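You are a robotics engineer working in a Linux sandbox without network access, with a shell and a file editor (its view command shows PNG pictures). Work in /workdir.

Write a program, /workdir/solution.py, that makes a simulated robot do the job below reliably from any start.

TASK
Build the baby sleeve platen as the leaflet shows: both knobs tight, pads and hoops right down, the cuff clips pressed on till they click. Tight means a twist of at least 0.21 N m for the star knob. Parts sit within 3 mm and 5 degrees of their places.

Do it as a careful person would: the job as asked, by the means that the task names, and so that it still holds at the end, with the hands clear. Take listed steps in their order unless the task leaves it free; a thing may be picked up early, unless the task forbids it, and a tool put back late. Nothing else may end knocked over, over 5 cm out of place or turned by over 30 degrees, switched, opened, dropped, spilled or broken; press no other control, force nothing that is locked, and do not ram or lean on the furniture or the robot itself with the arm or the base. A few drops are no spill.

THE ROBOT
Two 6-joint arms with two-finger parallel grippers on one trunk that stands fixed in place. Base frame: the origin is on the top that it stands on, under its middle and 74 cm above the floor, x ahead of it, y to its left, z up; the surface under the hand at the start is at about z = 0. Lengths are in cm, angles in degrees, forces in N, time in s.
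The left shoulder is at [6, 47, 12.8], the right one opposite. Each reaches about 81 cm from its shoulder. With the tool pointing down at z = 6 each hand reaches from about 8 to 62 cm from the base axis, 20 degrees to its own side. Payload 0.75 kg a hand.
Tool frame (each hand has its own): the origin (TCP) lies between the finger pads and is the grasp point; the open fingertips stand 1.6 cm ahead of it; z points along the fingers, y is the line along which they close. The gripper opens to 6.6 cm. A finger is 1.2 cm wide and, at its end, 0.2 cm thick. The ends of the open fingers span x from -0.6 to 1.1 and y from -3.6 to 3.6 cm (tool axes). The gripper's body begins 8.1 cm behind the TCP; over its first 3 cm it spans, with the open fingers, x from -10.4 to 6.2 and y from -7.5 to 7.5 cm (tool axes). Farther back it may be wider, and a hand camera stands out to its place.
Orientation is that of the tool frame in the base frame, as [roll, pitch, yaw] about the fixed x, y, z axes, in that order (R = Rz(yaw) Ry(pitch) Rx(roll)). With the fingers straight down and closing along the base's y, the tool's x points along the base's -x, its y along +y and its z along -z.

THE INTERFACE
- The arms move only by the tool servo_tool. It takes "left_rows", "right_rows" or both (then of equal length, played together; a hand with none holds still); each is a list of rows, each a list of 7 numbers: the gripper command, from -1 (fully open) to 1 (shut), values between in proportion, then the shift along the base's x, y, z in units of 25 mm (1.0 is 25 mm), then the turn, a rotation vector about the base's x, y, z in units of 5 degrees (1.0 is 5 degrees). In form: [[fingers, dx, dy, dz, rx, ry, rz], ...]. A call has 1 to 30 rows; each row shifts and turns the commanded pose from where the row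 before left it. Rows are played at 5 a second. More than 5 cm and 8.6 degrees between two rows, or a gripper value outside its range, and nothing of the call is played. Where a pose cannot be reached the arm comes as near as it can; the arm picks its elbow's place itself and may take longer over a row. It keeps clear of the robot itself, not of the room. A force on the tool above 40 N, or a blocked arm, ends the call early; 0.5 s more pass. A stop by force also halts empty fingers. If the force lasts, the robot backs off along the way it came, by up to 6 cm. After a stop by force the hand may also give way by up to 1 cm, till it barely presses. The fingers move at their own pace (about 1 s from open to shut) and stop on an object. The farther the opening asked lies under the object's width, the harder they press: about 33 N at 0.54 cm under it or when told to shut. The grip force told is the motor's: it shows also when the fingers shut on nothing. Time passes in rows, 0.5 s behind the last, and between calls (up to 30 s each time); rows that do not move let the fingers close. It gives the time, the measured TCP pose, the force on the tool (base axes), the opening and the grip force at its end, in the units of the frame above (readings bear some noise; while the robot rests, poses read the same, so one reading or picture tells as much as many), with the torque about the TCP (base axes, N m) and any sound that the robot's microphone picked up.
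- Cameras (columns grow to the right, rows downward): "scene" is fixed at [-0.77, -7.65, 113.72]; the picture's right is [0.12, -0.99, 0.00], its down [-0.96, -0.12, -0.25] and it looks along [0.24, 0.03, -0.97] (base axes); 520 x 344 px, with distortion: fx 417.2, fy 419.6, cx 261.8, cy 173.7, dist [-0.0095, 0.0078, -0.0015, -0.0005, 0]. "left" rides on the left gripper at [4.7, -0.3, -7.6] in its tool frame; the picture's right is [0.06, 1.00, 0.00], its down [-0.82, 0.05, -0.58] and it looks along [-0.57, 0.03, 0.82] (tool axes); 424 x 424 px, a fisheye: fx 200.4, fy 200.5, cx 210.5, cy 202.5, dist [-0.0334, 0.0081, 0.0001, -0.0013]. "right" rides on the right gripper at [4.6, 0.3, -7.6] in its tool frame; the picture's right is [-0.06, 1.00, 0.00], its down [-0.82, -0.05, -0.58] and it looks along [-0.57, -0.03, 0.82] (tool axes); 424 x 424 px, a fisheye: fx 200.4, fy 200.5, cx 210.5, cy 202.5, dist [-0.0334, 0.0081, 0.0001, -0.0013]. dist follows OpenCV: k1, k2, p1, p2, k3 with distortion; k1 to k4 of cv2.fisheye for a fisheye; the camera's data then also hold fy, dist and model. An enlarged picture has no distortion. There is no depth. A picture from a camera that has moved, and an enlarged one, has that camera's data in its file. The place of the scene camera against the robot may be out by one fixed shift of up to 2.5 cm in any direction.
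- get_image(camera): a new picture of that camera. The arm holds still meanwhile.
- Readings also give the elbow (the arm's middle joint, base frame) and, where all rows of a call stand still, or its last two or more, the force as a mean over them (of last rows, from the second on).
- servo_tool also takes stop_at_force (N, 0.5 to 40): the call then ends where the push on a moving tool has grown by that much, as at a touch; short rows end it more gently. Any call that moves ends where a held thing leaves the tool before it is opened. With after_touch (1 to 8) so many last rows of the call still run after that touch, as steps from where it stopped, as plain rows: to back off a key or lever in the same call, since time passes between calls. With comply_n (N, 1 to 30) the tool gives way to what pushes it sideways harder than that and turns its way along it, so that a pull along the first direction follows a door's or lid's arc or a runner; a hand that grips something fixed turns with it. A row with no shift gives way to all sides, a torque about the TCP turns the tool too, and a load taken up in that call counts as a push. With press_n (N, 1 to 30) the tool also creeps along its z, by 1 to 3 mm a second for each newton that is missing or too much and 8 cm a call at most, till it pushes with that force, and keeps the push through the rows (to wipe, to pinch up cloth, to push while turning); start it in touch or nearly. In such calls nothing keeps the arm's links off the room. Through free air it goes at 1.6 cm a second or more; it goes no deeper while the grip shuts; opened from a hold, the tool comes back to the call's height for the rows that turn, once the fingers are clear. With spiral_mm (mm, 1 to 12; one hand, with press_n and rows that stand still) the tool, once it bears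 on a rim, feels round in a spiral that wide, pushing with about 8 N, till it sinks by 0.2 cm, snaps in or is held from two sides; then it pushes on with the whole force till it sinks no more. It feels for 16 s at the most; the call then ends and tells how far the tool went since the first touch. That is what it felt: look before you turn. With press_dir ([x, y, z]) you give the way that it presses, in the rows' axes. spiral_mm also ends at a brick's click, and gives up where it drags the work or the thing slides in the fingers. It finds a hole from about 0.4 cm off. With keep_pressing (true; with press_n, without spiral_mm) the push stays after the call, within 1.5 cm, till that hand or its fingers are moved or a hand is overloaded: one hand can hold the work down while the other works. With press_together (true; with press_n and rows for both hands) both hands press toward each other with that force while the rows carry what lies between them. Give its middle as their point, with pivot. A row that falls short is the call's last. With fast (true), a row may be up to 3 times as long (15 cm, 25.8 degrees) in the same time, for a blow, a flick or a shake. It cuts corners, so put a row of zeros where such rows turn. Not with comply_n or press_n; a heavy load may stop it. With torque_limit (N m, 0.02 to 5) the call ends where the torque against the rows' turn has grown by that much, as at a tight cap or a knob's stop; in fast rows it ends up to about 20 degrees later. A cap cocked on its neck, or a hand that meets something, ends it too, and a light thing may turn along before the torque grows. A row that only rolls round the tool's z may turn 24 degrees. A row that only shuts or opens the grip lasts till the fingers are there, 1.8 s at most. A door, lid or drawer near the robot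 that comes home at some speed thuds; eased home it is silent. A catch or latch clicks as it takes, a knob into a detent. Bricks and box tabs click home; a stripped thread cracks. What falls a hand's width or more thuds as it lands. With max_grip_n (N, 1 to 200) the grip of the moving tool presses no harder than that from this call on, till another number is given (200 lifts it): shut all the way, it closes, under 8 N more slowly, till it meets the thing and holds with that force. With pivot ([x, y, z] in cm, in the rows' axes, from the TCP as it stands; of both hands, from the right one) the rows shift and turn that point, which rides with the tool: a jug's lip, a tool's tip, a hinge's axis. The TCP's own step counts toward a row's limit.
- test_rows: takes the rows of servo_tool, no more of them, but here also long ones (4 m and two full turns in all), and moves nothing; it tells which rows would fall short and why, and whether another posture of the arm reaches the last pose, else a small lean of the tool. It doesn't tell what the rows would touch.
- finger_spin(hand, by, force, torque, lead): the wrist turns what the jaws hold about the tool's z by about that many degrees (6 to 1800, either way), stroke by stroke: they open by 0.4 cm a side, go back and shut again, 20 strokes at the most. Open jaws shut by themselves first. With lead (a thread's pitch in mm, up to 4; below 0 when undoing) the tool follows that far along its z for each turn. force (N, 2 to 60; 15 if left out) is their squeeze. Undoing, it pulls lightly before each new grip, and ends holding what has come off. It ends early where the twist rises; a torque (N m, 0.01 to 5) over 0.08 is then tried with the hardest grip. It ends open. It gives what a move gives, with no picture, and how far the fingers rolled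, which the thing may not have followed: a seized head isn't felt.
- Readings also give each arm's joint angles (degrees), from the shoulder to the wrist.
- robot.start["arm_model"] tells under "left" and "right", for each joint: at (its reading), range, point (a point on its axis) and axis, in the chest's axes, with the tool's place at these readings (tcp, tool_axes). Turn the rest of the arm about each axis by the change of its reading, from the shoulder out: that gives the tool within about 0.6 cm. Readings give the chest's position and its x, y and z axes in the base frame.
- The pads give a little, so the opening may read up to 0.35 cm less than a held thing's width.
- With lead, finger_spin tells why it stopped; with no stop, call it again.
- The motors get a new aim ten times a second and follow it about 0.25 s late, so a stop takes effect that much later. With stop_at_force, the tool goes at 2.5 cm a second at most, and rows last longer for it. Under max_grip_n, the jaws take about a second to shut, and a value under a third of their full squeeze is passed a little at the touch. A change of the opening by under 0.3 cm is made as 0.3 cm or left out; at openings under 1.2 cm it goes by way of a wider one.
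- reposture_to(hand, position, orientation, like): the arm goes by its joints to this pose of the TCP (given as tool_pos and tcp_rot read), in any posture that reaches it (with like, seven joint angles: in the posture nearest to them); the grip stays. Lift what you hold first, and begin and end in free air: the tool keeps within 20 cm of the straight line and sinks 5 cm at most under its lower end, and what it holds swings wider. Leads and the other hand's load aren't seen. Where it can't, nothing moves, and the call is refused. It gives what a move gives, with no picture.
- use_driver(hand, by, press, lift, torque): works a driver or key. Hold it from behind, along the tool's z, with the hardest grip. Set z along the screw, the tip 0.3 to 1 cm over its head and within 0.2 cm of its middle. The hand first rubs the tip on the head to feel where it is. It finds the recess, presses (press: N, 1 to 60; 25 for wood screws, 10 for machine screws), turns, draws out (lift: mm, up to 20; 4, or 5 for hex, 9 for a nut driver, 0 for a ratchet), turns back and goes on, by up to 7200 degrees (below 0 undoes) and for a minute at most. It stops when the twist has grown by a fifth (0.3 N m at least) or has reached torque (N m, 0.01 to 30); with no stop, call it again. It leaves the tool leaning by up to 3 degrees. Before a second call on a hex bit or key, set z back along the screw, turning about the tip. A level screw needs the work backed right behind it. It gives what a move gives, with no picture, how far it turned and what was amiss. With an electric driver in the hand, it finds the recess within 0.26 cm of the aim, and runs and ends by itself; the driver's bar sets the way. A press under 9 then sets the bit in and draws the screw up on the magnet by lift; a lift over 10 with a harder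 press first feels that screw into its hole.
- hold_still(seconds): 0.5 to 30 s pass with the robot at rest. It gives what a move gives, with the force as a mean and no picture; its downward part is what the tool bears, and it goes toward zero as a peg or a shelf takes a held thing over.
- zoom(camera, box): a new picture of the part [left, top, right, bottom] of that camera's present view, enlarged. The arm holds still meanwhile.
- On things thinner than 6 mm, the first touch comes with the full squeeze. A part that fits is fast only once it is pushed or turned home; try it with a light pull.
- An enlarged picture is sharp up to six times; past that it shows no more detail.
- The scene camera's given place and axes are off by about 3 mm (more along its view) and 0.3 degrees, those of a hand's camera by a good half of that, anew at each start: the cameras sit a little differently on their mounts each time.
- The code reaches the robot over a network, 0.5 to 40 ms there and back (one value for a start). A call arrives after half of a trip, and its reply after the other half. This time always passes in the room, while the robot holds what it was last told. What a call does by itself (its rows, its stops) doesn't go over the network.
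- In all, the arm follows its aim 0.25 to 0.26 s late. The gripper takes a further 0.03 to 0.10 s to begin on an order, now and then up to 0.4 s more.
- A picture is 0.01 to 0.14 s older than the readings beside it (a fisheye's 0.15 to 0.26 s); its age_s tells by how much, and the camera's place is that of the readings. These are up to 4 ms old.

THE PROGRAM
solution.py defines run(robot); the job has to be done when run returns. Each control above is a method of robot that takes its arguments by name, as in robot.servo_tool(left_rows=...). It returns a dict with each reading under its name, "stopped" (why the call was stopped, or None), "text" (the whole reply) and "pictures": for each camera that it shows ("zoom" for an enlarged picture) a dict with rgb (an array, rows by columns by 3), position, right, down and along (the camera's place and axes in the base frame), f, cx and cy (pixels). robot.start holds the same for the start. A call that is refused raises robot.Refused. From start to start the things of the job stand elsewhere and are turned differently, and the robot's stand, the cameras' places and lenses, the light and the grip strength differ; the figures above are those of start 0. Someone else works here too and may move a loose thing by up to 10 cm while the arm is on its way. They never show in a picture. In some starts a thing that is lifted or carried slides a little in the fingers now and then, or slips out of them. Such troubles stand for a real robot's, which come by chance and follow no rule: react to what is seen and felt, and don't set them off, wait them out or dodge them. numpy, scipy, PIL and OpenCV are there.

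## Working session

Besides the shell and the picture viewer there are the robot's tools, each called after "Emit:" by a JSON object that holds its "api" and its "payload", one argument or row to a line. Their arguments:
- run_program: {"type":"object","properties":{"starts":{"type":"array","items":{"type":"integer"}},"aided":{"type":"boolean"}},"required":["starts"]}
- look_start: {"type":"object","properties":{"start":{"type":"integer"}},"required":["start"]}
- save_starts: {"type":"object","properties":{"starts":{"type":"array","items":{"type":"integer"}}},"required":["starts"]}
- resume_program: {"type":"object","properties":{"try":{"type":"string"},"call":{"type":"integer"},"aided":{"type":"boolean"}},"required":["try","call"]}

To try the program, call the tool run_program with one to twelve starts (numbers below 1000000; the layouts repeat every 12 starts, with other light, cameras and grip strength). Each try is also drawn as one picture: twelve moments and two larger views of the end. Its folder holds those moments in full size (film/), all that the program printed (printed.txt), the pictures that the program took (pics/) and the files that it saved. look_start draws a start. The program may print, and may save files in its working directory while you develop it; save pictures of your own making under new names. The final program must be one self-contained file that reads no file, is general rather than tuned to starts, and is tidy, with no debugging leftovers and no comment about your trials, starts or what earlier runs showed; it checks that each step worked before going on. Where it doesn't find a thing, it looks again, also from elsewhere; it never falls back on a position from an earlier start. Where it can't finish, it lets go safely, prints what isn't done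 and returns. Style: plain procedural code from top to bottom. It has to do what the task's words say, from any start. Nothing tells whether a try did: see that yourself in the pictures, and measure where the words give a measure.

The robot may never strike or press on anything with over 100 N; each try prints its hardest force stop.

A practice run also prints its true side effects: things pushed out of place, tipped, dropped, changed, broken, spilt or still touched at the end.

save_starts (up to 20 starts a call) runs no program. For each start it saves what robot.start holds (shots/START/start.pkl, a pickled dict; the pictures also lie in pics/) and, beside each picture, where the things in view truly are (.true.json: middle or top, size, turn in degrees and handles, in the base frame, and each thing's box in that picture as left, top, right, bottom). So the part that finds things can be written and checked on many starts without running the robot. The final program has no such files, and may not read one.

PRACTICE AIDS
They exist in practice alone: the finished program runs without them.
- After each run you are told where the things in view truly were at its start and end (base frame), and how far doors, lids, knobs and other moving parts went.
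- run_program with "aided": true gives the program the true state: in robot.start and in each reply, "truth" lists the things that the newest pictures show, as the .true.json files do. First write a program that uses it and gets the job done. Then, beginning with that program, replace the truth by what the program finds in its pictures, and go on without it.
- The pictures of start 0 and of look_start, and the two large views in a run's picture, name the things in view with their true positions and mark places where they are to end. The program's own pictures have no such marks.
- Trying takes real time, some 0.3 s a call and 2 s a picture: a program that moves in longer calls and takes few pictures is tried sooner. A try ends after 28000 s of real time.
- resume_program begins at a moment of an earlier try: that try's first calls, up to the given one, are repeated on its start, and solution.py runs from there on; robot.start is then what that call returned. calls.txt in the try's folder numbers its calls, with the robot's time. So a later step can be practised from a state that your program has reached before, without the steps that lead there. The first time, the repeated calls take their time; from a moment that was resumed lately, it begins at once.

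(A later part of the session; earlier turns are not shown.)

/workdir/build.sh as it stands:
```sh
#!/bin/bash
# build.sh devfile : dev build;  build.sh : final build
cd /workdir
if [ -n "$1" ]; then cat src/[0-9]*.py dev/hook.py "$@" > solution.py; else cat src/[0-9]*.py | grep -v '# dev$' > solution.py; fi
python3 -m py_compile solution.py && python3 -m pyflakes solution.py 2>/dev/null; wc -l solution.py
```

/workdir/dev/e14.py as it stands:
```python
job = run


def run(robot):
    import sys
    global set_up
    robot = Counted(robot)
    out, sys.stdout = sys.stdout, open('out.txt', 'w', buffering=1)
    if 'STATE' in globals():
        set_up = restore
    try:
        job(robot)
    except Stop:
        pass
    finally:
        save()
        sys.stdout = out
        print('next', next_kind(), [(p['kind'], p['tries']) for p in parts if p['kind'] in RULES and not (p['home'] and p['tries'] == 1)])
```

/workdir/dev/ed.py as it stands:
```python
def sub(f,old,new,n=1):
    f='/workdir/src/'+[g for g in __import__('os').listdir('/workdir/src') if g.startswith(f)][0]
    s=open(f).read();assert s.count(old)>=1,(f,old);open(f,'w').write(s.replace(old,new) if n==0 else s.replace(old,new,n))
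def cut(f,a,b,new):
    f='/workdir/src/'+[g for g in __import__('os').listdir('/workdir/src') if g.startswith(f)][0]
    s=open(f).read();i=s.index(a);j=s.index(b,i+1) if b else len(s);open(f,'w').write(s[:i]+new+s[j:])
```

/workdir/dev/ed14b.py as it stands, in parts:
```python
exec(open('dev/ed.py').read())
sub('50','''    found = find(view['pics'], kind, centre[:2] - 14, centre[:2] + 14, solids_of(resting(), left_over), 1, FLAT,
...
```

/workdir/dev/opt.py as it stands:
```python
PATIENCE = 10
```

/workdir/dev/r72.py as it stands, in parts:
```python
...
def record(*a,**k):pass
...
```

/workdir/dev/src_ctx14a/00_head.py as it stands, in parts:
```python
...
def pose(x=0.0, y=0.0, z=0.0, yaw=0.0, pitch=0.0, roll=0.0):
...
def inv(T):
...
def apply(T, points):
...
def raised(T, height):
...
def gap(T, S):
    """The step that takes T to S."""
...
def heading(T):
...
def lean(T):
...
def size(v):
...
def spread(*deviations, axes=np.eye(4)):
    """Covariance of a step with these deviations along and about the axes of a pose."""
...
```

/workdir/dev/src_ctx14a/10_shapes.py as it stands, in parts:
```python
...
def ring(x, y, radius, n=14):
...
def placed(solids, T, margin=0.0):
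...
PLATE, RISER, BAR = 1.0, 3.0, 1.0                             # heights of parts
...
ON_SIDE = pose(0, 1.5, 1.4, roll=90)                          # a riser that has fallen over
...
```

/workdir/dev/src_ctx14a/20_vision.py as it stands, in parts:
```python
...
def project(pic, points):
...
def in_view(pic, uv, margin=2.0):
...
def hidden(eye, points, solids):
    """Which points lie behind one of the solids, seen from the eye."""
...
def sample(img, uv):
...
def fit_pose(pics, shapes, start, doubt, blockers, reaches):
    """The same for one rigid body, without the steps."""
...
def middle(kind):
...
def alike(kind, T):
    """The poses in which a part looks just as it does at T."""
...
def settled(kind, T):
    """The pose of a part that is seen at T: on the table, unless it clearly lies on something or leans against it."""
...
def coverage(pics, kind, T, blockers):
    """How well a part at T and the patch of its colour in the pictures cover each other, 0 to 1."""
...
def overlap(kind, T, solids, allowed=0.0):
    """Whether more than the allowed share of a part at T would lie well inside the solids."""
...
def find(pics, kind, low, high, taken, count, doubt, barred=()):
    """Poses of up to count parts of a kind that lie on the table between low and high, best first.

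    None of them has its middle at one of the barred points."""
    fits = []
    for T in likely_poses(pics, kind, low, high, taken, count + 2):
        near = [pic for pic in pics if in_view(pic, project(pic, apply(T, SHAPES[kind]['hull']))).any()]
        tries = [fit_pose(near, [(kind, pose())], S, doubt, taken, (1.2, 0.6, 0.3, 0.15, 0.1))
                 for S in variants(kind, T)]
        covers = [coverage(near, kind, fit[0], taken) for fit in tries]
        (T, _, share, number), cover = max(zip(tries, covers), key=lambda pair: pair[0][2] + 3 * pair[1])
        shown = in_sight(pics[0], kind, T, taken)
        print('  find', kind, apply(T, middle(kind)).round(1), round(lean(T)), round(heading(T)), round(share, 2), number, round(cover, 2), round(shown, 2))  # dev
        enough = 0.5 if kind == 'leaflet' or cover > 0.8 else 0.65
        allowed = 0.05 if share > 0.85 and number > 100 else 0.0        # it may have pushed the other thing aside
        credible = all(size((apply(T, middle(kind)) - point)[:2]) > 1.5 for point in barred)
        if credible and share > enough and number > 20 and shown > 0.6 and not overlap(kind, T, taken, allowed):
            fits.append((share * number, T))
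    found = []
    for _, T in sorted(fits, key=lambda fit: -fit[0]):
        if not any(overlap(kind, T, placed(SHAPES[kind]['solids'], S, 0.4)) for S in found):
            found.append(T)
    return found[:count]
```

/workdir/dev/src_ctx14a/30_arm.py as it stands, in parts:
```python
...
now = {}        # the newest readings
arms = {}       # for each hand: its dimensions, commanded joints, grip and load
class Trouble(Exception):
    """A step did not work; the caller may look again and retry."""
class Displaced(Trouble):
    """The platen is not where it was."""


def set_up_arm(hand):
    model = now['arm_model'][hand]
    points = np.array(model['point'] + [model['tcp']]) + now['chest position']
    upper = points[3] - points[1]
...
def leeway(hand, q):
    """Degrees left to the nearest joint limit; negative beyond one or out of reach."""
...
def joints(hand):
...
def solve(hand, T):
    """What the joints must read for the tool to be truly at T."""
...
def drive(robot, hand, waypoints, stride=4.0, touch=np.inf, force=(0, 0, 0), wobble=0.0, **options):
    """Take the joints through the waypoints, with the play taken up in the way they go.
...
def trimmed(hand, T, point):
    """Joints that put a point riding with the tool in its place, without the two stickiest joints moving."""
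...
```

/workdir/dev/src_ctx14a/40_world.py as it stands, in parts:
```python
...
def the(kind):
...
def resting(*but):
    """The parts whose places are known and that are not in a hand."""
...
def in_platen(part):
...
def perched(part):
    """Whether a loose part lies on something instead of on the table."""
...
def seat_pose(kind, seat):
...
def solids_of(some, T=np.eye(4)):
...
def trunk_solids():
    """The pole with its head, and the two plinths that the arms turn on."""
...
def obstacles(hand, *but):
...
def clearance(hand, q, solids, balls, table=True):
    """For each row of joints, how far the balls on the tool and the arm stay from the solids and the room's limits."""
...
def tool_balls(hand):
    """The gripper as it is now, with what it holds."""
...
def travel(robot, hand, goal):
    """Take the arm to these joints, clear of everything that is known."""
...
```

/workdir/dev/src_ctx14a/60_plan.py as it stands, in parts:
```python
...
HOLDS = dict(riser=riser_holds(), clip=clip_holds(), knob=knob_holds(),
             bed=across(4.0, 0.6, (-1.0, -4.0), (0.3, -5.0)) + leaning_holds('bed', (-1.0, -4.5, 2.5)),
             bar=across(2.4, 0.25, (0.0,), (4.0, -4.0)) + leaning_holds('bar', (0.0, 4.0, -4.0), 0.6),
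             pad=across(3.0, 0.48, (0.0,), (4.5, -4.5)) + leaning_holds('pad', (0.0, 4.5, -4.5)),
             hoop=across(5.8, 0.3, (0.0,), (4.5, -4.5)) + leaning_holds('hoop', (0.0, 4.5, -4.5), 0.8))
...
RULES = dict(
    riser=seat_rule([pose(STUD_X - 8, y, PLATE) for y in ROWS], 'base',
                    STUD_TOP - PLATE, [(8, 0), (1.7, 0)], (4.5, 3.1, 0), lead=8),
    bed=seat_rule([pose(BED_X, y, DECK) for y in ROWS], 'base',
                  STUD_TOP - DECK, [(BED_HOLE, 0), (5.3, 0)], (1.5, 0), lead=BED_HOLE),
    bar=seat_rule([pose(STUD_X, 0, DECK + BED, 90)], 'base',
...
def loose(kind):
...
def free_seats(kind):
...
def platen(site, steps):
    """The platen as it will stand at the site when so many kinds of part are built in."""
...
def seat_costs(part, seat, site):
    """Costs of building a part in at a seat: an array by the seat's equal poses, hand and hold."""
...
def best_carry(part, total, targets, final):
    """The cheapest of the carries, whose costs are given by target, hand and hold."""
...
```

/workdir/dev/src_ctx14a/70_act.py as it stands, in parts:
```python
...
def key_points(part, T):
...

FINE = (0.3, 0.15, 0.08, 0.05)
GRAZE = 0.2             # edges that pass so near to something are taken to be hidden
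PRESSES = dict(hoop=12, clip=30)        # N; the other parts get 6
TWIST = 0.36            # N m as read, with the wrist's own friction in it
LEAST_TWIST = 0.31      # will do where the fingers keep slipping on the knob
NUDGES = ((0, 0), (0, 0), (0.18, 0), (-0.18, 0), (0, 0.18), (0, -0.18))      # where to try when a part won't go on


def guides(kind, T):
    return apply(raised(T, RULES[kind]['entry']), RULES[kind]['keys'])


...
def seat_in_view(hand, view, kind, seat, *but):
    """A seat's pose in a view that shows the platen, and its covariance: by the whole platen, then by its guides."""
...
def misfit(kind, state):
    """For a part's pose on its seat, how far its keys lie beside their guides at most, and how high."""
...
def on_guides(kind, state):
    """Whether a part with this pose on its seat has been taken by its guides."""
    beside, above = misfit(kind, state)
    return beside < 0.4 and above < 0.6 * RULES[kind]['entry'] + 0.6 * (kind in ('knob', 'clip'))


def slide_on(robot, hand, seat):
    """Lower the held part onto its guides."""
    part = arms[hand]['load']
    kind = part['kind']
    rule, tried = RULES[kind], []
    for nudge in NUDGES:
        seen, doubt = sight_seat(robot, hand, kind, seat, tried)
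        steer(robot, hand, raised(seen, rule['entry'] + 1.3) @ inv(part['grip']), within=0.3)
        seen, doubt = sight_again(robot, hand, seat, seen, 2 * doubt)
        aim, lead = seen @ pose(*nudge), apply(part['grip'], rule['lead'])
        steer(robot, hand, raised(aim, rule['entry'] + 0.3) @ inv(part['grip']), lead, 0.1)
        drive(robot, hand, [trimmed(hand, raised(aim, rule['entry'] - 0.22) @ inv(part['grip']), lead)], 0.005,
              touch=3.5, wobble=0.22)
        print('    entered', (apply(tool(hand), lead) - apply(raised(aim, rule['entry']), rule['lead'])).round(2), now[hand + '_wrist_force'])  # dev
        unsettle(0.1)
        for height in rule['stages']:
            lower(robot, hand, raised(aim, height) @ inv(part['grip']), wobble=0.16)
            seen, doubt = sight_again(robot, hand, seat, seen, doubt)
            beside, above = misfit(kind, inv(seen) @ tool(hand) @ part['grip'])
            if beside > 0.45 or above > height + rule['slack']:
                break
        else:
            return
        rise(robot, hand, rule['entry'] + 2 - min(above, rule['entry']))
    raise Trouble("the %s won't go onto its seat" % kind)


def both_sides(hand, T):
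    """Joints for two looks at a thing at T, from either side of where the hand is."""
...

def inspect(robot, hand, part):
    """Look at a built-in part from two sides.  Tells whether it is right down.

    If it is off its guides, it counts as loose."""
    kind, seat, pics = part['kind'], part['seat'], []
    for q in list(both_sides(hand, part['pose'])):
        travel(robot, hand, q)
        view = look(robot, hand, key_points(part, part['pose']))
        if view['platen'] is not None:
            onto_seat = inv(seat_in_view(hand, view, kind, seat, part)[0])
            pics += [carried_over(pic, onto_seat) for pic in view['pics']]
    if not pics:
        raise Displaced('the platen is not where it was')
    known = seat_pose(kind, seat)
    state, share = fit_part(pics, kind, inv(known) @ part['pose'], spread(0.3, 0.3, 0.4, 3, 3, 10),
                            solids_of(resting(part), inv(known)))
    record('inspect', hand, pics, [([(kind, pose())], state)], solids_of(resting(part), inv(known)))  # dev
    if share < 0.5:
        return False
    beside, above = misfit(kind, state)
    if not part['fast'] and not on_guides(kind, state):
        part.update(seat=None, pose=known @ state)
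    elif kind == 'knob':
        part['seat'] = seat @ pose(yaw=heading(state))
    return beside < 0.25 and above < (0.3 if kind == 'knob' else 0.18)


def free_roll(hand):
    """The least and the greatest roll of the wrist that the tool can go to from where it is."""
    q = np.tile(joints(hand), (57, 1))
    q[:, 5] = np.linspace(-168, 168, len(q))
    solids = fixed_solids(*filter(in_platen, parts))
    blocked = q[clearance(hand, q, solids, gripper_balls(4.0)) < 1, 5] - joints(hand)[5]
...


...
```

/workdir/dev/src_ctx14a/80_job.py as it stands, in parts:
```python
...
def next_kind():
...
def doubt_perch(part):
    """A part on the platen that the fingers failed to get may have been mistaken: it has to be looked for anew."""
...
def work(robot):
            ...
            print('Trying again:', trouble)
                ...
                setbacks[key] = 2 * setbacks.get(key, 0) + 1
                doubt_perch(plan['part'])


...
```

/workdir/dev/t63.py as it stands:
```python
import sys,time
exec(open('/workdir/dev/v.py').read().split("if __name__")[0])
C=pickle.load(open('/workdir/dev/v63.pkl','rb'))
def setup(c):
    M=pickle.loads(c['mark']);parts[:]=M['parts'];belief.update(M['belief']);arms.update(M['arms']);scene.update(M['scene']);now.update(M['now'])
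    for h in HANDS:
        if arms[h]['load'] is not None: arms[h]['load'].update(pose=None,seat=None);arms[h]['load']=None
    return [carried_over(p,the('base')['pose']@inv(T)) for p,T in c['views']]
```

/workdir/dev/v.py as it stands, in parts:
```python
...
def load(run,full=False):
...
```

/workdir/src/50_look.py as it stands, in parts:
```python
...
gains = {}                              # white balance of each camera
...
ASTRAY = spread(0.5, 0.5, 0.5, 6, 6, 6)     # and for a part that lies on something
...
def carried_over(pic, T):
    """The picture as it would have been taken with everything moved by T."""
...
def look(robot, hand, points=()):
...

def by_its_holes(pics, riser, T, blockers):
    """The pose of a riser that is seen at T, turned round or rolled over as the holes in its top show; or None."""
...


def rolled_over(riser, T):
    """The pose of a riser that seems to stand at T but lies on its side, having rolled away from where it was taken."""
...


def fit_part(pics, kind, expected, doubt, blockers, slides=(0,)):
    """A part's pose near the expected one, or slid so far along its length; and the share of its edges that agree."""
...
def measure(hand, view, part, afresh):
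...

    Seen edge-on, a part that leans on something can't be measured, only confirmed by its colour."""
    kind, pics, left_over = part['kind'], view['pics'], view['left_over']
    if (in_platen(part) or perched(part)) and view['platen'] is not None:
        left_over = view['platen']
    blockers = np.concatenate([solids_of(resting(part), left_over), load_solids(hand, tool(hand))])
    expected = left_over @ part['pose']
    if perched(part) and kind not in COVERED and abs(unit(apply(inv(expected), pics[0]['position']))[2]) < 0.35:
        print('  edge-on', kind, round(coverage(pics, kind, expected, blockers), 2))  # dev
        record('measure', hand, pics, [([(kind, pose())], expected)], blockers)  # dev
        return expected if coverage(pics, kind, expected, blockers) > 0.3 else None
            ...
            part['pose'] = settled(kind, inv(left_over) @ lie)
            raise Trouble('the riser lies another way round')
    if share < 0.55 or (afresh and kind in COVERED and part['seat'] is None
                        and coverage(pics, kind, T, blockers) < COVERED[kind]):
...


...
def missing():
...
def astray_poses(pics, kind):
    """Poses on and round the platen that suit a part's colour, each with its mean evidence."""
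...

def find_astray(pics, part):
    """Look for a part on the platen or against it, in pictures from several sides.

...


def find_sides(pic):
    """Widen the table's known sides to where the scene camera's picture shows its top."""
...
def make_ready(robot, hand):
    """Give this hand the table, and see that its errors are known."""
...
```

```bash
cd /workdir && cp -r src dev/src_ctx15a && cat > dev/ed15a.py <<'E'
exec(open('dev/ed.py').read())
# false risers
sub('20',"""        enough = 0.5 if kind == 'leaflet' or cover > 0.8 else 0.65
""","""        enough = 0.5 if kind == 'leaflet' or cover > 0.8 else max(0.65, (1.2 - cover) * (kind == 'riser'))
""")
# entering
sub('70',"""        drive(robot, hand, [trimmed(hand, raised(aim, rule['entry'] - 0.22) @ inv(part['grip']), lead)], 0.005,
              touch=3.5, wobble=0.22)
""","""        entered = trimmed(hand, raised(aim, rule['entry'] - 0.22) @ inv(part['grip']), lead)
        stopped = drive(robot, hand, [entered], 0.005, touch=3.5, wobble=0.22)
        if stopped:
            raise Trouble(stopped)
""")
sub('70',"""    return beside < 0.4 and above < 0.6 * RULES[kind]['entry'] + 0.6 * (kind in ('knob', 'clip'))
""","""    return beside < 0.4 and above < min(0.6 * RULES[kind]['entry'], 0.9) + 0.6 * (kind in ('knob', 'clip'))
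""")
# riser's holes
cut('50',"def by_its_holes","def rolled_over",'''def hole_contrast(pics, T, blockers):
    """How clearly the pictures show the two holes of a riser that stands at T: up to 0.25 for each."""
    total = 0
    for x in RULES['riser']['keys'][:, 0]:
        points = apply(T, np.c_[np.vstack([ring(x, 0, 0.18, 8), ring(x, 0, 0.75, 8)]), np.full(16, RISER)])
        for pic in pics[::-1]:
            uv, solids = project(pic, points), np.concatenate([pic['robot'], blockers])
            if in_view(pic, uv).all() and not hidden(pic['position'], points, solids).any():
                hole, top = np.split(sample(pic['img'], uv[None])[0], 2)
                total += min(np.linalg.norm(hole - top.mean(0), axis=1).mean() / (size(top.mean(0)) + 10), 0.4) - 0.15
                break
    return total


def by_its_holes(pics, riser, T, blockers):
    """The pose of a riser that is seen at T, slid, turned round or rolled over as its holes show; or None."""
    upright = T if lean(T) < 45 else T @ inv(ON_SIDE)
    holes = np.array([hole_contrast(pics, upright @ pose(yaw=yaw), blockers) for yaw in (0, 180)])
    print('  holes', holes.round(2))  # dev
    if holes.max() < 0.3 and perched(riser):
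        slid = [upright @ pose(x, yaw=yaw) for yaw in (0, 180) for x in np.arange(-4.6, 4.7, 0.2)]
        contrasts = np.array([hole_contrast(pics, S, blockers) for S in slid])
        print('  slid', contrasts.max().round(2), np.nonzero(contrasts > 0.4)[0])  # dev
        if contrasts.max() > 0.4:
            return slid[np.convolve(contrasts, [1, 2, 1], 'same').argmax()]
    if holes.max() > 0.15:
        return upright @ pose(yaw=180 * (holes[1] > holes[0] + 0.1))
    if lean(T) > 45 or holes.max() > -0.08:
        return T
    return None if riser['source'] is None else rolled_over(riser, T)


''')
sub('50',"""            raise Trouble('the riser lies another way round')
    if share""","""            raise Mistaken('the riser lies another way round')
        T = lie
    if share""")
sub('70',"raise Trouble('the riser lies another way round')","raise Mistaken('the riser lies another way round')")
sub('30','''    """The platen is not where it was."""
''','''    """The platen is not where it was."""


class Mistaken(Trouble):
    """A part doesn't lie as was thought; its pose has been put right."""
''')
sub('80',"""                doubt_perch(plan['part'])
""","""                if not isinstance(trouble, Mistaken):
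                    doubt_perch(plan['part'])
""")
# built-in hoops
sub('50',"""    Seen edge-on, a part that leans on something can't be measured, only confirmed by its colour.\"\"\"
""","""    Seen edge-on, a part that leans on something can't be measured, only confirmed by its colour.
    A hoop on its bed is placed by the platen.\"\"\"
""")
sub('50',"""    expected = left_over @ part['pose']
    if perched""","""    expected = left_over @ part['pose']
    if kind == 'hoop' and in_platen(part) and view['platen'] is not None:
        return expected
    if perched""")
cut('70',"def inspect(","def free_roll",'''def seat_pictures(robot, hand, part, seat):
    """Pictures of a part's seat from two sides, and the solids round it, all with the seat as their origin."""
    kind, pics = part['kind'], []
    for q in list(both_sides(hand, seat_pose(kind, seat))):
        travel(robot, hand, q)
        view = look(robot, hand, key_points(part, seat_pose(kind, seat)))
        if view['platen'] is not None:
            onto_seat = inv(seat_in_view(hand, view, kind, seat, part)[0])
            pics += [carried_over(pic, onto_seat) for pic in view['pics']]
    if not pics:
        raise Displaced('the platen is not where it was')
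    return pics, solids_of(resting(part), inv(seat_pose(kind, seat)))


def fit_hoop(pics, blockers):
    """A hoop's pose on its seat, and the share of its edges that agree.

    These are easily mixed up with the bed's, so any pose but the right one has to suit the pictures clearly better."""
    shapes = [('hoop', pose())]
    down, _, share, _ = fit_pose(pics, shapes, pose(), spread(0.1, 0.1, 0.03, 0.3, 0.2, 0.5), blockers, CLOSE[1:])
    fits = [fit_pose(pics, shapes, S, spread(0.3, 0.3, 0.2, 2, 1, 3), blockers, CLOSE) for S in (pose(), *COCKED)]
    state, _, best, _ = max(fits, key=lambda fit: fit[2])
    print('  hoop', round(share, 2), [round(fit[2], 2) for fit in fits])  # dev
    return (state, best) if best > max(share + 0.1, 0.68) else (down, share)


def inspect(robot, hand, part):
    """Look at a built-in part from two sides.  Tells whether it is right down.

    If it is off its guides, it counts as loose."""
    kind, seat = part['kind'], part['seat']
    pics, blockers = seat_pictures(robot, hand, part, seat)
    known = seat_pose(kind, seat)
    if kind == 'hoop':
        state, share = fit_hoop(pics, blockers)
    else:
        state, share = fit_part(pics, kind, inv(known) @ part['pose'], spread(0.3, 0.3, 0.4, 3, 3, 10), blockers)
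    record('inspect', hand, pics, [([(kind, pose())], state)], blockers)  # dev
    if kind == 'hoop' and share < 0.45:
        part.update(seat=None, pose=None)
    if share < (0.58 if kind == 'hoop' else 0.5):
        return False
    beside, above = misfit(kind, state)
    if not part['fast'] and not on_guides(kind, state):
        part.update(seat=None, pose=known @ state)
    elif kind == 'knob':
        part['seat'] = seat @ pose(yaw=heading(state))
    return beside < 0.25 and above < (0.3 if kind == 'knob' else 0.18)


def fit_fallen(pics, kind, blockers):
    """The pose of a part that may have fallen onto the seat in these pictures, or None if they don't show it."""
    if kind == 'hoop':
        state, share = fit_hoop(pics, blockers)
        return state if share > 0.58 else None
    fits = [fit_pose(pics, [(kind, pose())], pose(z=height), spread(0.3, 0.3, 0.4, 4, 4, 4), blockers, CLOSE)
            for height in np.arange(0, RULES[kind]['entry'] + 0.5, 0.7)]
    state, _, share, count = max(fits, key=lambda fit: fit[2])
    print('  fallen', kind, gap(pose(), state).round(1), [round(fit[2], 2) for fit in fits], round(coverage(pics, kind, state, blockers), 2))  # dev
    return state if share > 0.6 and count > 40 and coverage(pics, kind, state, blockers) > 0.35 else None


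def check_seats(robot, part):
    """Look from close by whether a lost part has fallen onto a free seat.  Gives its pose, or None."""
    kind = part['kind']
    for seat in free_seats(kind):
        plan = best_carry(part, seat_costs(part, seat, the('base')['pose']), alike(kind, seat), True)
        hand = plan['hand']
        if plan['cost'] < np.inf and arms[hand]['load'] is None:
            make_ready(robot, hand)
            over = raised(seat_pose(kind, plan['target']), RULES[kind]['entry'] + 4.5)
            travel(robot, hand, solve(hand, over @ HOLDS[kind][plan['hold']]['pose']))
            pics, blockers = seat_pictures(robot, hand, part, seat)
            state = fit_fallen(pics, kind, blockers)
            if state is not None:
                return seat_pose(kind, seat) @ state
    return None


''')
sub('70',"""FINE = (0.3, 0.15, 0.08, 0.05)
""","""FINE = (0.3, 0.15, 0.08, 0.05)
CLOSE = (0.5, 0.25, 0.12, 0.07)
""")
sub('70',"""won't go on
""","""won't go on

# How a hoop may rest on the rim of its bed: all round, on a long side, or on an end.
COCKED = [pose(z=1.25), *[pose(0, 0.5 * way, 0.6, roll=-12 * way) for way in (1, -1)],
          *[pose(0.6 * way, 0, 0.6, pitch=4 * way) for way in (1, -1)]]
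""")
cut('50',"def find_astray","def find_sides",'''def find_astray(robot, pics, part):
    """Look for a part on the platen or against it, in pictures from several sides; in doubt, also from close by.

    If it is on a seat, it counts as built in."""
    kind, taken, fits = part['kind'], solids_of(resting()), []
    for mean, guess in astray_poses(pics, kind):
        T, _, share, count = fit_pose(pics, [(kind, pose())], guess, ASTRAY, taken, (0.9, 0.5, 0.25, 0.15))
        if share > 0.4 and count > 40 and not overlap(kind, T, placed(taken, pose(), -0.3)):
            fits.append((mean + share + coverage(pics, kind, T, taken), T))
    print('  astray', kind, [(round(m, 2), apply(T, middle(kind)).round(1), round(heading(T)), round(lean(T))) for m, T in sorted(fits, key=lambda f: -f[0])[:4]])  # dev
    score, T = max(fits, key=lambda fit: fit[0], default=(0, None))
    seated = check_seats(robot, part) if score < 1.9 and kind == next_kind() else None
    T = T if seated is None else seated
    if T is not None:
        part['pose'] = settled(kind, T)
        for seat in (S for seat in free_seats(kind) if kind == next_kind() for S in alike(kind, seat)):
            if on_guides(kind, inv(seat_pose(kind, seat)) @ part['pose']):
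                part.update(seat=seat, home=False, tries=0)


''')
sub('50',"            find_astray(pics, part)","            find_astray(robot, pics, part)")
E
python3 dev/ed15a.py && ./build.sh dev/opt.py dev/e14.py && python3 dev/names.py; python3 dev/t63a.py 2>&1 | tail -30; grep -n "STUD_TOP\|^PLATE\|^RISER" src/10*.py | head
```

```text
2886 solution.py
undefined restore STATE
unused top ['draw_fit', 'POCKET_X', 'BED_X', 'copy']
unused local draw_fit {'i', 'pt', 'n'}
unused local truths {'robot', 'cam'}
unused local run {'set_up'}
    [0.  0.  1.2 0.  0.  0. ] [ 0.1  0.   0.4  2.7 -1.1 -0. ] 0.55 809 0.84 False
    [  0.    0.5   0.6 -12.    0.    0. ] [  0.1   0.5   0.3 -12.5  -0.3  -0.1] 0.44 649 0.71 False
    [ 0.  -0.5  0.6 12.   0.   0. ] [ 0.1 -0.4  0.2 12.7 -0.9  0.1] 0.38 551 0.72 False
063_start96 hoop 10 ['hoop']
    [0. 0. 0. 0. 0. 0.] [ 0.1  0.   0.1  1.2  0.5 -0.2] 0.54 932 0.82 False
    [0.  0.  0.6 0.  0.  0. ] [ 0.1  0.   0.3 -1.3 -0.7  0.1] 0.62 1064 0.84 False
    [0.  0.  1.2 0.  0.  0. ] [ 0.1 -0.   0.7 -8.1 -1.7 -0.3] 0.64 1069 0.86 False
    [  0.    0.5   0.6 -12.    0.    0. ] [  0.    0.4  -0.  -12.2   0.1   0.1] 0.43 601 0.67 False
    [ 0.  -0.5  0.6 12.   0.   0. ] [ 0.1 -0.3  0.5 18.7 -0.6 -0.2] 0.42 704 0.69 False
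063_start96 hoop 10 ['hoop']
    [0. 0. 0. 0. 0. 0.] [ 0.1  0.   0.2  1.5  0.3 -0.3] 0.54 933 0.8 False
    [0.  0.  0.6 0.  0.  0. ] [ 0.1  0.1  0.3  2.2 -1.1 -0.1] 0.54 922 0.83 False
    [0.  0.  1.2 0.  0.  0. ] [ 0.1  0.   0.8 -7.5 -3.  -0.5] 0.59 988 0.84 False
    [  0.    0.5   0.6 -12.    0.    0. ] [  0.    0.4   0.1 -13.8   0.1  -0.1] 0.45 765 0.68 False
    [ 0.  -0.5  0.6 12.   0.   0. ] [ 0.1 -0.3  0.4 17.4 -0.4 -0.3] 0.42 704 0.68 False
062_start84 hoop 9 ['hoop']
    [0. 0. 0. 0. 0. 0.] [ 0.1 -0.1 -0.4 -9.2 -0.8 -0.2] 0.54 845 0.74 False
    [0.  0.  0.6 0.  0.  0. ] [  0.1  -0.2   0.2 -14.2  -2.5  -1.3] 0.44 735 0.75 False
    [0.  0.  1.2 0.  0.  0. ] [ 0.1  0.2  0.8  0.6 -3.3 -0.8] 0.28 536 0.58 False
    [  0.    0.5   0.6 -12.    0.    0. ] [  0.    0.3   0.3 -14.5  -0.7   0. ] 0.29 532 0.61 False
    [ 0.  -0.5  0.6 12.   0.   0. ] [ 0.1 -0.5 -0.1  1.5 -1.6 -0.2] 0.48 751 0.73 False
    [0. 0. 0. 0. 0. 0.] [ 0.  -0.1 -0.2 -6.6 -1.8  0.1] 0.42 730 0.62 False
    [0.  0.  0.6 0.  0.  0. ] [ 0.   0.1  0.5 -5.4 -0.5  0.2] 0.41 726 0.59 False
    [0.  0.  1.2 0.  0.  0. ] [-0.   0.1  1.2 -0.7  0.  -0.2] 0.35 605 0.53 False
    [  0.    0.5   0.6 -12.    0.    0. ] [  0.    0.3   0.5 -12.5  -0.5   0.1] 0.33 579 0.55 False
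    [ 0.  -0.5  0.6 12.   0.   0. ] [ 0.  -0.3  0.3 15.9 -0.4  0.4] 0.41 741 0.61 False
063_start93 riser 10 ['riser']
063_start93 riser 10 ['riser']
063_start93 riser 10 ['riser']
063_start93 riser 10 ['riser']
124:PLATE, RISER, BAR = 1.0, 3.0, 1.0                             # heights of parts
126:STUD_X, PIN_X, ROW_Y, STUD_TOP, PIN_TOP = 8.25, 1.95, 4.5, 6.42, 5.03
129:PINS = [(x, y, top) for x, top in ((STUD_X, STUD_TOP), (PIN_X, PIN_TOP)) for y in ROWS]
```

```bash
cd /workdir && cat > dev/ed15b.py <<'E'
exec(open('dev/ed.py').read())
sub('50',"""    seated = check_seats(robot, part) if score < 1.9 and kind == next_kind() else None
    T = T if seated is None else seated
    if T is not None:
        part['pose'] = settled(kind, T)
        for seat in (S for seat in free_seats(kind) if kind == next_kind() for S in alike(kind, seat)):
""","""    seats = free_seats(kind) if kind == next_kind() else []
    if seats and (score < 1.9 or any(size(gap(seat_pose(kind, seat), T)[:3]) < 2 for seat in seats)):
        seated = check_seats(robot, part)
        T = T if seated is None else seated
    if T is not None:
        part['pose'] = settled(kind, T)
        for seat in (S for seat in seats for S in alike(kind, seat)):
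""")
E
python3 dev/ed15b.py && ./build.sh dev/opt.py dev/e14.py && head -20 dev/v.py && cat > dev/t64.py <<'E'
exec(open('/workdir/dev/t63.py').read())
class Rb: pass
def travel(robot,hand,q):
    print('   travel',hand,q.round(),round(leeway(hand,q),1) if np.ndim(leeway(hand,q))==0 else '',clearance(hand,q[None],obstacles(hand),tool_balls(hand)).round(1))
    now[hand+'_joint angles']=list(np.r_[q[:2],0,q[2:]])
def make_ready(robot,hand): pass
done=set()
for c in C:
    pics=setup(c);kind=c['line'].split()[1]
    if c['run'] in done: continue
    done.add(c['run']);print('==',c['run'],kind,next_kind())
    def seat_pictures(robot,hand,part,seat):
        K=inv(seat_pose(part['kind'],seat));return [carried_over(p,K) for p in pics],solids_of(resting(part),K)
    part=[p for p in missing() if p['kind']==kind][0]
    t=time.time();find_astray(None,pics,part)
    print('  ->',None if part['pose'] is None else (gap(np.eye(4),inv(the('base')['pose'])@part['pose']).round(1),part['seat'] is not None),round(time.time()-t))
E
python3 dev/t64.py 2>&1 | cut -c1-220
```

```text
2888 solution.py
# usage: v.py run rec[:pic] ...   -> m.png
import sys,glob,pickle
exec(''.join(open(f).read() for f in sorted(glob.glob('/workdir/src/[0-9]*.py')))+open('/workdir/dev/hook.py').read())
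def load(run,full=False):
    D=pickle.load(open(glob.glob(f'/workdir/runs/{run}*/log.pkl')[0],'rb'))
    gains.update(D['gains']);arms.update(D['arms']);belief.update(D['belief'])
    for e in D["log"] if full else ():
        for p in e['pics'] or []: p['img']=(p['rgb']*gains[e['hand']]).astype(np.float32)
    return D
def sheet(ims,cols,name='/workdir/m.png'):
    H=max(i.shape[0] for i in ims);W=max(i.shape[1] for i in ims);cols=min(cols,len(ims))
    m=np.zeros((H*((len(ims)+cols-1)//cols),W*cols,3),np.uint8)
    for k,i in enumerate(ims): m[k//cols*H:][:i.shape[0],k%cols*W:k%cols*W+i.shape[1]]=i
    cv2.imwrite(name,m)
if __name__=='__main__':
    D=load(sys.argv[1]);ims=[];sc=1.2;cols=3;raw=False
    for a in sys.argv[2:]:
        if a[0]=='s': sc=float(a[1:]);continue
        if a[0]=='c': cols=int(a[1:]);continue
        if a=='raw': raw=not raw;continue
== 063_start90 riser riser
  astray riser []
   travel right [  59.   14.   89.    1.   77. -138.] 16.9 [5.7]
  fallen riser [ 0.  -0.1  3.   0.2 -3.6  0.1] [0.18, 0.22, 0.29, 0.51, 0.56, 0.59, 0.21, 0.2, 0.21] 0.77
  -> None 36
== 063_start91 hoop hoop
  astray hoop [(np.float32(1.44), array([51.2, -6.4,  3. ]), -91, 62), (np.float32(1.39), array([51., -7.,  6.]), -89, 6), (np.float32(1.35), array([51., -7.,  6.]), -89, 7), (np.float32(1.33), array([50.9, -6.7,  6.4]),
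   travel right [ 58.  43.  44.  -1.  95. 119.] 18.1 [4.6]
  hoop 0.63 [0.71, 0.51, 0.43, 0.37, 0.55, 0.58]
  state [[-0.03, -0.02, -0.0], [-0.03, -0.09, 0.0]] [0.4 0.  0.3]
  state [[-13.97, 0.02, -0.0], [14.03, 0.09, 0.0]] [   0.    -0.6 -179.7]
  -> (array([-7.8, -4.6,  4.4,  0.4,  0. ,  0.4]), True) 26
== 063_start96 hoop hoop
  astray hoop []
   travel right [ 55.  20.  82.   2.  78. 151.] 20.2 [-3.4]
  hoop 0.57 [0.55, 0.53, 0.43, 0.41, 0.49, 0.55]
  -> None 21
== 062_start84 hoop hoop
  astray hoop [(np.float32(2.17), array([ 37.5, -15.5,   4.5]), 139, 29), (np.float32(2.13), array([ 37.5, -15.5,   4.5]), 139, 29), (np.float32(2.03), array([ 37.5, -15.5,   4.5]), 139, 29), (np.float32(2.02), array([ 3
  state [[-6.58, -9.09, 2.49], [0.38, -19.66, -3.4]] [ 26.3 -15.3  58.5]
  state [[-7.42, 9.09, 2.49], [13.62, 19.66, -3.4]] [ -17.6  -30.3 -117.2]
  state [[-6.66, -0.12, 2.49], [0.33, -10.71, -3.4]] [ 26.3 -15.3  58.6]
  state [[-7.34, 0.12, 2.49], [13.67, 10.71, -3.4]] [ -17.6  -30.3 -117. ]
  -> (array([-11. ,  -9.7,   3.9,  26.2, -15.4,  58. ]), False) 24
== 063_start93 riser riser
  astray riser [(np.float32(2.29), array([24.6, -7. ,  2.5]), 102, 3), (np.float32(2.22), array([25.1, -9.8,  2.4]), -78, 1), (np.float32(2.22), array([ 25.2, -10.4,   2.4]), 102, 1), (np.float32(2.22), array([ 25.2, -10
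  state [[-8.17, -3.54, -0.03], [4.35, -2.57, 0.01]] [   0.3    4.  -171.1]
  state [[-8.17, 5.46, -0.03], [4.35, 6.43, 0.01]] [   0.3    4.  -171.1]
  -> (array([   8. ,    2.2,    1. ,    0.3,    4. , -171.1]), False) 45
```

```bash
cd /workdir && python3 - <<'E'
exec(open('dev/ed.py').read())
sub('70',"share > 0.6 and count > 40 and coverage(pics, kind, state, blockers) > 0.35","share > 0.55 and count > 40 and coverage(pics, kind, state, blockers) > 0.45")
E
grep -n -B3 -A1 "holes" runs/063_start93/out.txt | grep -v "^--" | cut -c1-150 | tail -42
cat > dev/t65.py <<'E'
exec(open('/workdir/dev/v.py').read().split("if __name__")[0])
D=load('063_start93');perched=lambda p:True
for n,e in enumerate(D['log']):
    if e['what']=='measure' and e['fits'][0][0][0][0]=='riser':
        pics=[dict(p,img=(p['rgb']*gains[e['hand']]).astype(np.float32)) for p in e['pics']];T=e['fits'][0][1];t=time.time()
        print(n,T[:3,3].round(1),round(heading(T)),end=' ')
        S=by_its_holes(pics,dict(source=None),T,e['blockers'])
        print('    ->',None if S is None else (gap(pose(),inv(T)@S).round(1),apply(S,middle('riser')).round(1),round(heading(S))),round(time.time()-t,1))
E
python3 dev/t65.py | cut -c1-160 | tail -60
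```

```text
979:  holes [ 0.11 -0.12]
980-  closed in [-0.09  0.18 -0.16 -2.91 -1.04 -0.31]
1180-    surprise 4.9
1181-  measure riser [-0.   -0.    0.    0.01  0.13  0.06] 0.87 200 [0.87, 0.79, 0.75, 0.88, 0.74]
1182-    [rec 249 t=1544 cpu=290]
1183:  holes [ 0.12 -0.13]
1184-    steered [-0.03  0.04  0.05] [ 0.1 -0.4  0.1] 
1190-    surprise 2.2
1191-  measure riser [ 0.01 -0.    0.02  0.04 -0.04 -0.  ] 0.86 173 [0.86]
1192-    [rec 252 t=1548 cpu=291]
1193:  holes [ 0.11 -0.1 ]
1194-    steered [ 0.02 -0.01 -0.02] [ 0.1  0.2 -0.2] 
1200-    surprise 7.7
1201-  measure riser [-0.2   0.06 -0.18 -0.04  0.93  0.34] 0.81 149 [0.81]
1202-    [rec 255 t=1551 cpu=291]
1203:  holes [ 0.11 -0.13]
1204-  closed in [-0.07  0.04 -0.14  0.73  0.18 -0.3 ]
1404-    surprise 16.5
1405-  measure riser [ 0.17 -0.02  0.08 -0.01  0.76 -0.93] 0.76 199 [0.76, 0.72, 0.65, 0.78, 0.58]
1406-    [rec 316 t=2019 cpu=303]
1407:  holes [ 0.13 -0.28]
1408-    steered [ 0.04 -0.01 -0.02] [ 0.3 -0.2  0. ] 
1414-    surprise 4.8
1415-  measure riser [-0.01 -0.03  0.14  0.01  0.62  0.12] 0.73 174 [0.73]
1416-    [rec 319 t=2025 cpu=303]
1417:  holes [ 0.12 -0.27]
1418-    steered [ 0.01  0.03 -0.07] [-0.2 -0.1  0.4] 
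1423-    surprise 1.8
1424-  measure riser [-0.   -0.01  0.03 -0.    0.09  0.03] 0.74 168 [0.74]
1425-    [rec 322 t=2028 cpu=304]
1426:  holes [ 0.12 -0.26]
1427-  closed in [-0.01 -0.05 -0.1  -0.25 -0.31  0.26]
1549-    surprise 1.9
1550-  measure riser [-0.03 -0.68  0.62 -0.49 -0.02 -0.2 ] 0.78 169 [0.78, 0.73, 0.73, 0.69, 0.68]
1551-    [rec 359 t=2271 cpu=325]
1552:  holes [-0.27 -0.13]
1553-Trying again: the riser lies another way round
1570-    surprise 0.4
1571-  measure riser [-0.12  0.34  0.66 -0.27 -0.04 -0.14] 0.71 178 [0.71, 0.68, 0.65, 0.67, 0.63]
1572-    [rec 363 t=2293 cpu=331]
1573:  holes [-0.28 -0.17]
1574-Trying again: the riser lies another way round
19 [6.9 6.1 0.1] -93   holes [ 0.25 -0.27]
  slid 0.25 []
    -> (array([ 0.,  0., -0.,  0.,  0.,  0.]), array([6.9, 6.1, 1.6]), -93) 0.1
22 [6.9 6.1 0.1] -93   holes [ 0.   -0.13]
  slid 0.0 []
    -> (array([0., 0., 0., 0., 0., 0.]), array([6.9, 6.1, 1.6]), -93) 0.1
25 [ 6.9  6.1 -0.1] -93   holes [ 0.   -0.14]
  slid 0.0 []
    -> (array([0., 0., 0., 0., 0., 0.]), array([6.9, 6.1, 1.4]), -93) 0.1
52 [ 22.8 -28.3  -0.2] -77   holes [-0.28 -0.28]
  slid -0.13 []
    -> None 0.1
55 [ 14.6 -23.1   0.1] -68   holes [ 0.5  -0.28]
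    -> (array([0., 0., 0., 0., 0., 0.]), array([ 14.6, -23.1,   1.6]), -68) 0.0
58 [ 14.6 -23.1   0. ] -69   holes [ 0.5  -0.28]
    -> (array([ 0., -0.,  0.,  0.,  0.,  0.]), array([ 14.6, -23.1,   1.5]), -69) 0.0
61 [ 14.6 -23.1   0. ] -69   holes [ 0.5  -0.28]
    -> (array([ 0., -0.,  0.,  0.,  0.,  0.]), array([ 14.6, -23.1,   1.5]), -69) 0.0
92 [24.5 -7.1  1. ] 102   holes [-0.27  0.5 ]
    -> (array([  0.,   0.,   0.,  -0.,   0., 180.]), array([24.5, -7.1,  2.5]), -78) 0.0
122 [24.5 -7.1  0.9] 102   holes [-0.13  0.5 ]
    -> (array([  0.,   0.,   0.,   0.,  -0., 180.]), array([24.5, -7.1,  2.4]), -78) 0.0
152 [24.5 -7.1  1.1] 102   holes [-0.27  0.5 ]
    -> (array([  0.,  -0.,   0.,  -0.,   0., 180.]), array([24.5, -7.1,  2.6]), -78) 0.0
182 [ 25.2 -10.4   0.8] 102   holes [ 0.11 -0.25]
  slid 0.5 [85 86 87]
    -> (array([  3.2,   0. ,   0. ,   0. ,  -0. , 180. ]), array([24.5, -7.2,  2.1]), -78) 0.1
185 [ 25.2 -10.4   0.9] 102   holes [ 0.11 -0.26]
  slid 0.5 [85 86 87]
    -> (array([  3.2,   0. ,  -0. ,   0. ,   0. , 180. ]), array([24.5, -7.2,  2.2]), -78) 0.1
188 [ 25.2 -10.4   1. ] 102   holes [ 0.11 -0.12]
  slid 0.5 [86 87 88]
    -> (array([  3.4,  -0. ,  -0. ,  -0. ,   0. , 180. ]), array([24.5, -7.1,  2.5]), -78) 0.1
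249 [ 20.9 -20.9  -0.2] -180   holes [ 0.12 -0.13]
  slid 0.5 [85 86 87 88]
    -> (array([  3.2,   0. ,   0. ,   0. ,  -0. , 180. ]), array([ 17.6, -20.9,   1.3]), 0) 0.1
252 [ 20.9 -20.9  -0.1] -180   holes [ 0.11 -0.1 ]
  slid 0.5 [85 86 87 88]
    -> (array([  3.4,   0. ,   0. ,   0. ,  -0. , 180. ]), array([ 17.5, -20.9,   1.4]), 0) 0.1
255 [ 20.9 -21.   -0. ] -180   holes [ 0.11 -0.13]
  slid 0.5 [86 87 88]
    -> (array([  3.4,   0. ,  -0. ,  -0. ,   0. , 180. ]), array([ 17.5, -21. ,   1.5]), 0) 0.1
316 [ 21.1 -21.2  -0.2] -1   holes [ 0.13 -0.28]
  slid 0.5 [86 87 88]
    -> (array([  3.4,   0. ,  -0. ,  -0. ,  -0. , 180. ]), array([ 24.5, -21.3,   1.3]), 179) 0.1
319 [ 21.2 -21.2   0. ] -1   holes [ 0.12 -0.27]
  slid 0.5 [86 87 88]
    -> (array([  3.4,   0. ,  -0. ,  -0. ,  -0. , 180. ]), array([ 24.6, -21.3,   1.5]), 179) 0.1
322 [ 21.2 -21.2   0. ] -1   holes [ 0.12 -0.26]
  slid 0.5 [86 87 88]
    -> (array([  3.4,   0. ,  -0. ,   0. ,   0. , 180. ]), array([ 24.6, -21.2,   1.5]), 179) 0.1
359 [32.7 -3.5  0.7] 95   holes [-0.27 -0.13]
  slid 0.0 []
    -> None 0.1
363 [32.6 -2.5  0.7] -85   holes [-0.28 -0.17]
  slid -0.06 []
    -> None 0.1
```

```bash
cd /workdir && cat > dev/t66.py <<'E'
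exec(open('/workdir/dev/t63.py').read())
c=[c for c in C if c['run'].endswith('96')][0];pics=setup(c)
print(joints('left').round(),joints('right').round())
q=np.array([[55.,20,82,2,78,151]])
print(clearance('right',q,np.concatenate([solids_of(resting()),trunk_solids()]),tool_balls('right')))
E
python3 dev/t66.py
```

```text
[ -64.   46.   47.   -7.   72. -152.] [  0. -19.  98.   0. 103.   0.]
[4.83]
```

```bash
cd /workdir && python3 - <<'E'
exec(open('dev/ed.py').read())
sub('50',"if holes.max() < 0.3 and perched(riser):","if holes.max() < 0.3:")
E
./build.sh && python3 dev/names.py; grep -n '.\{121,\}' solution.py; grep -n "record(\|truths(\|checkpoint(\|show(" solution.py; cp solution.py dev/final_064.py; rm -f runs/06[0-2]*/log.pkl; df -h /workdir | tail -1; free -m | head -2
```

```text
2731 solution.py
unused top ['BED_X', 'run', 'POCKET_X']
/dev/vda        252G   23G   59G  28% /
               total        used        free      shared  buff/cache   available
Mem:            3984         474        3004          13         789        3510
```

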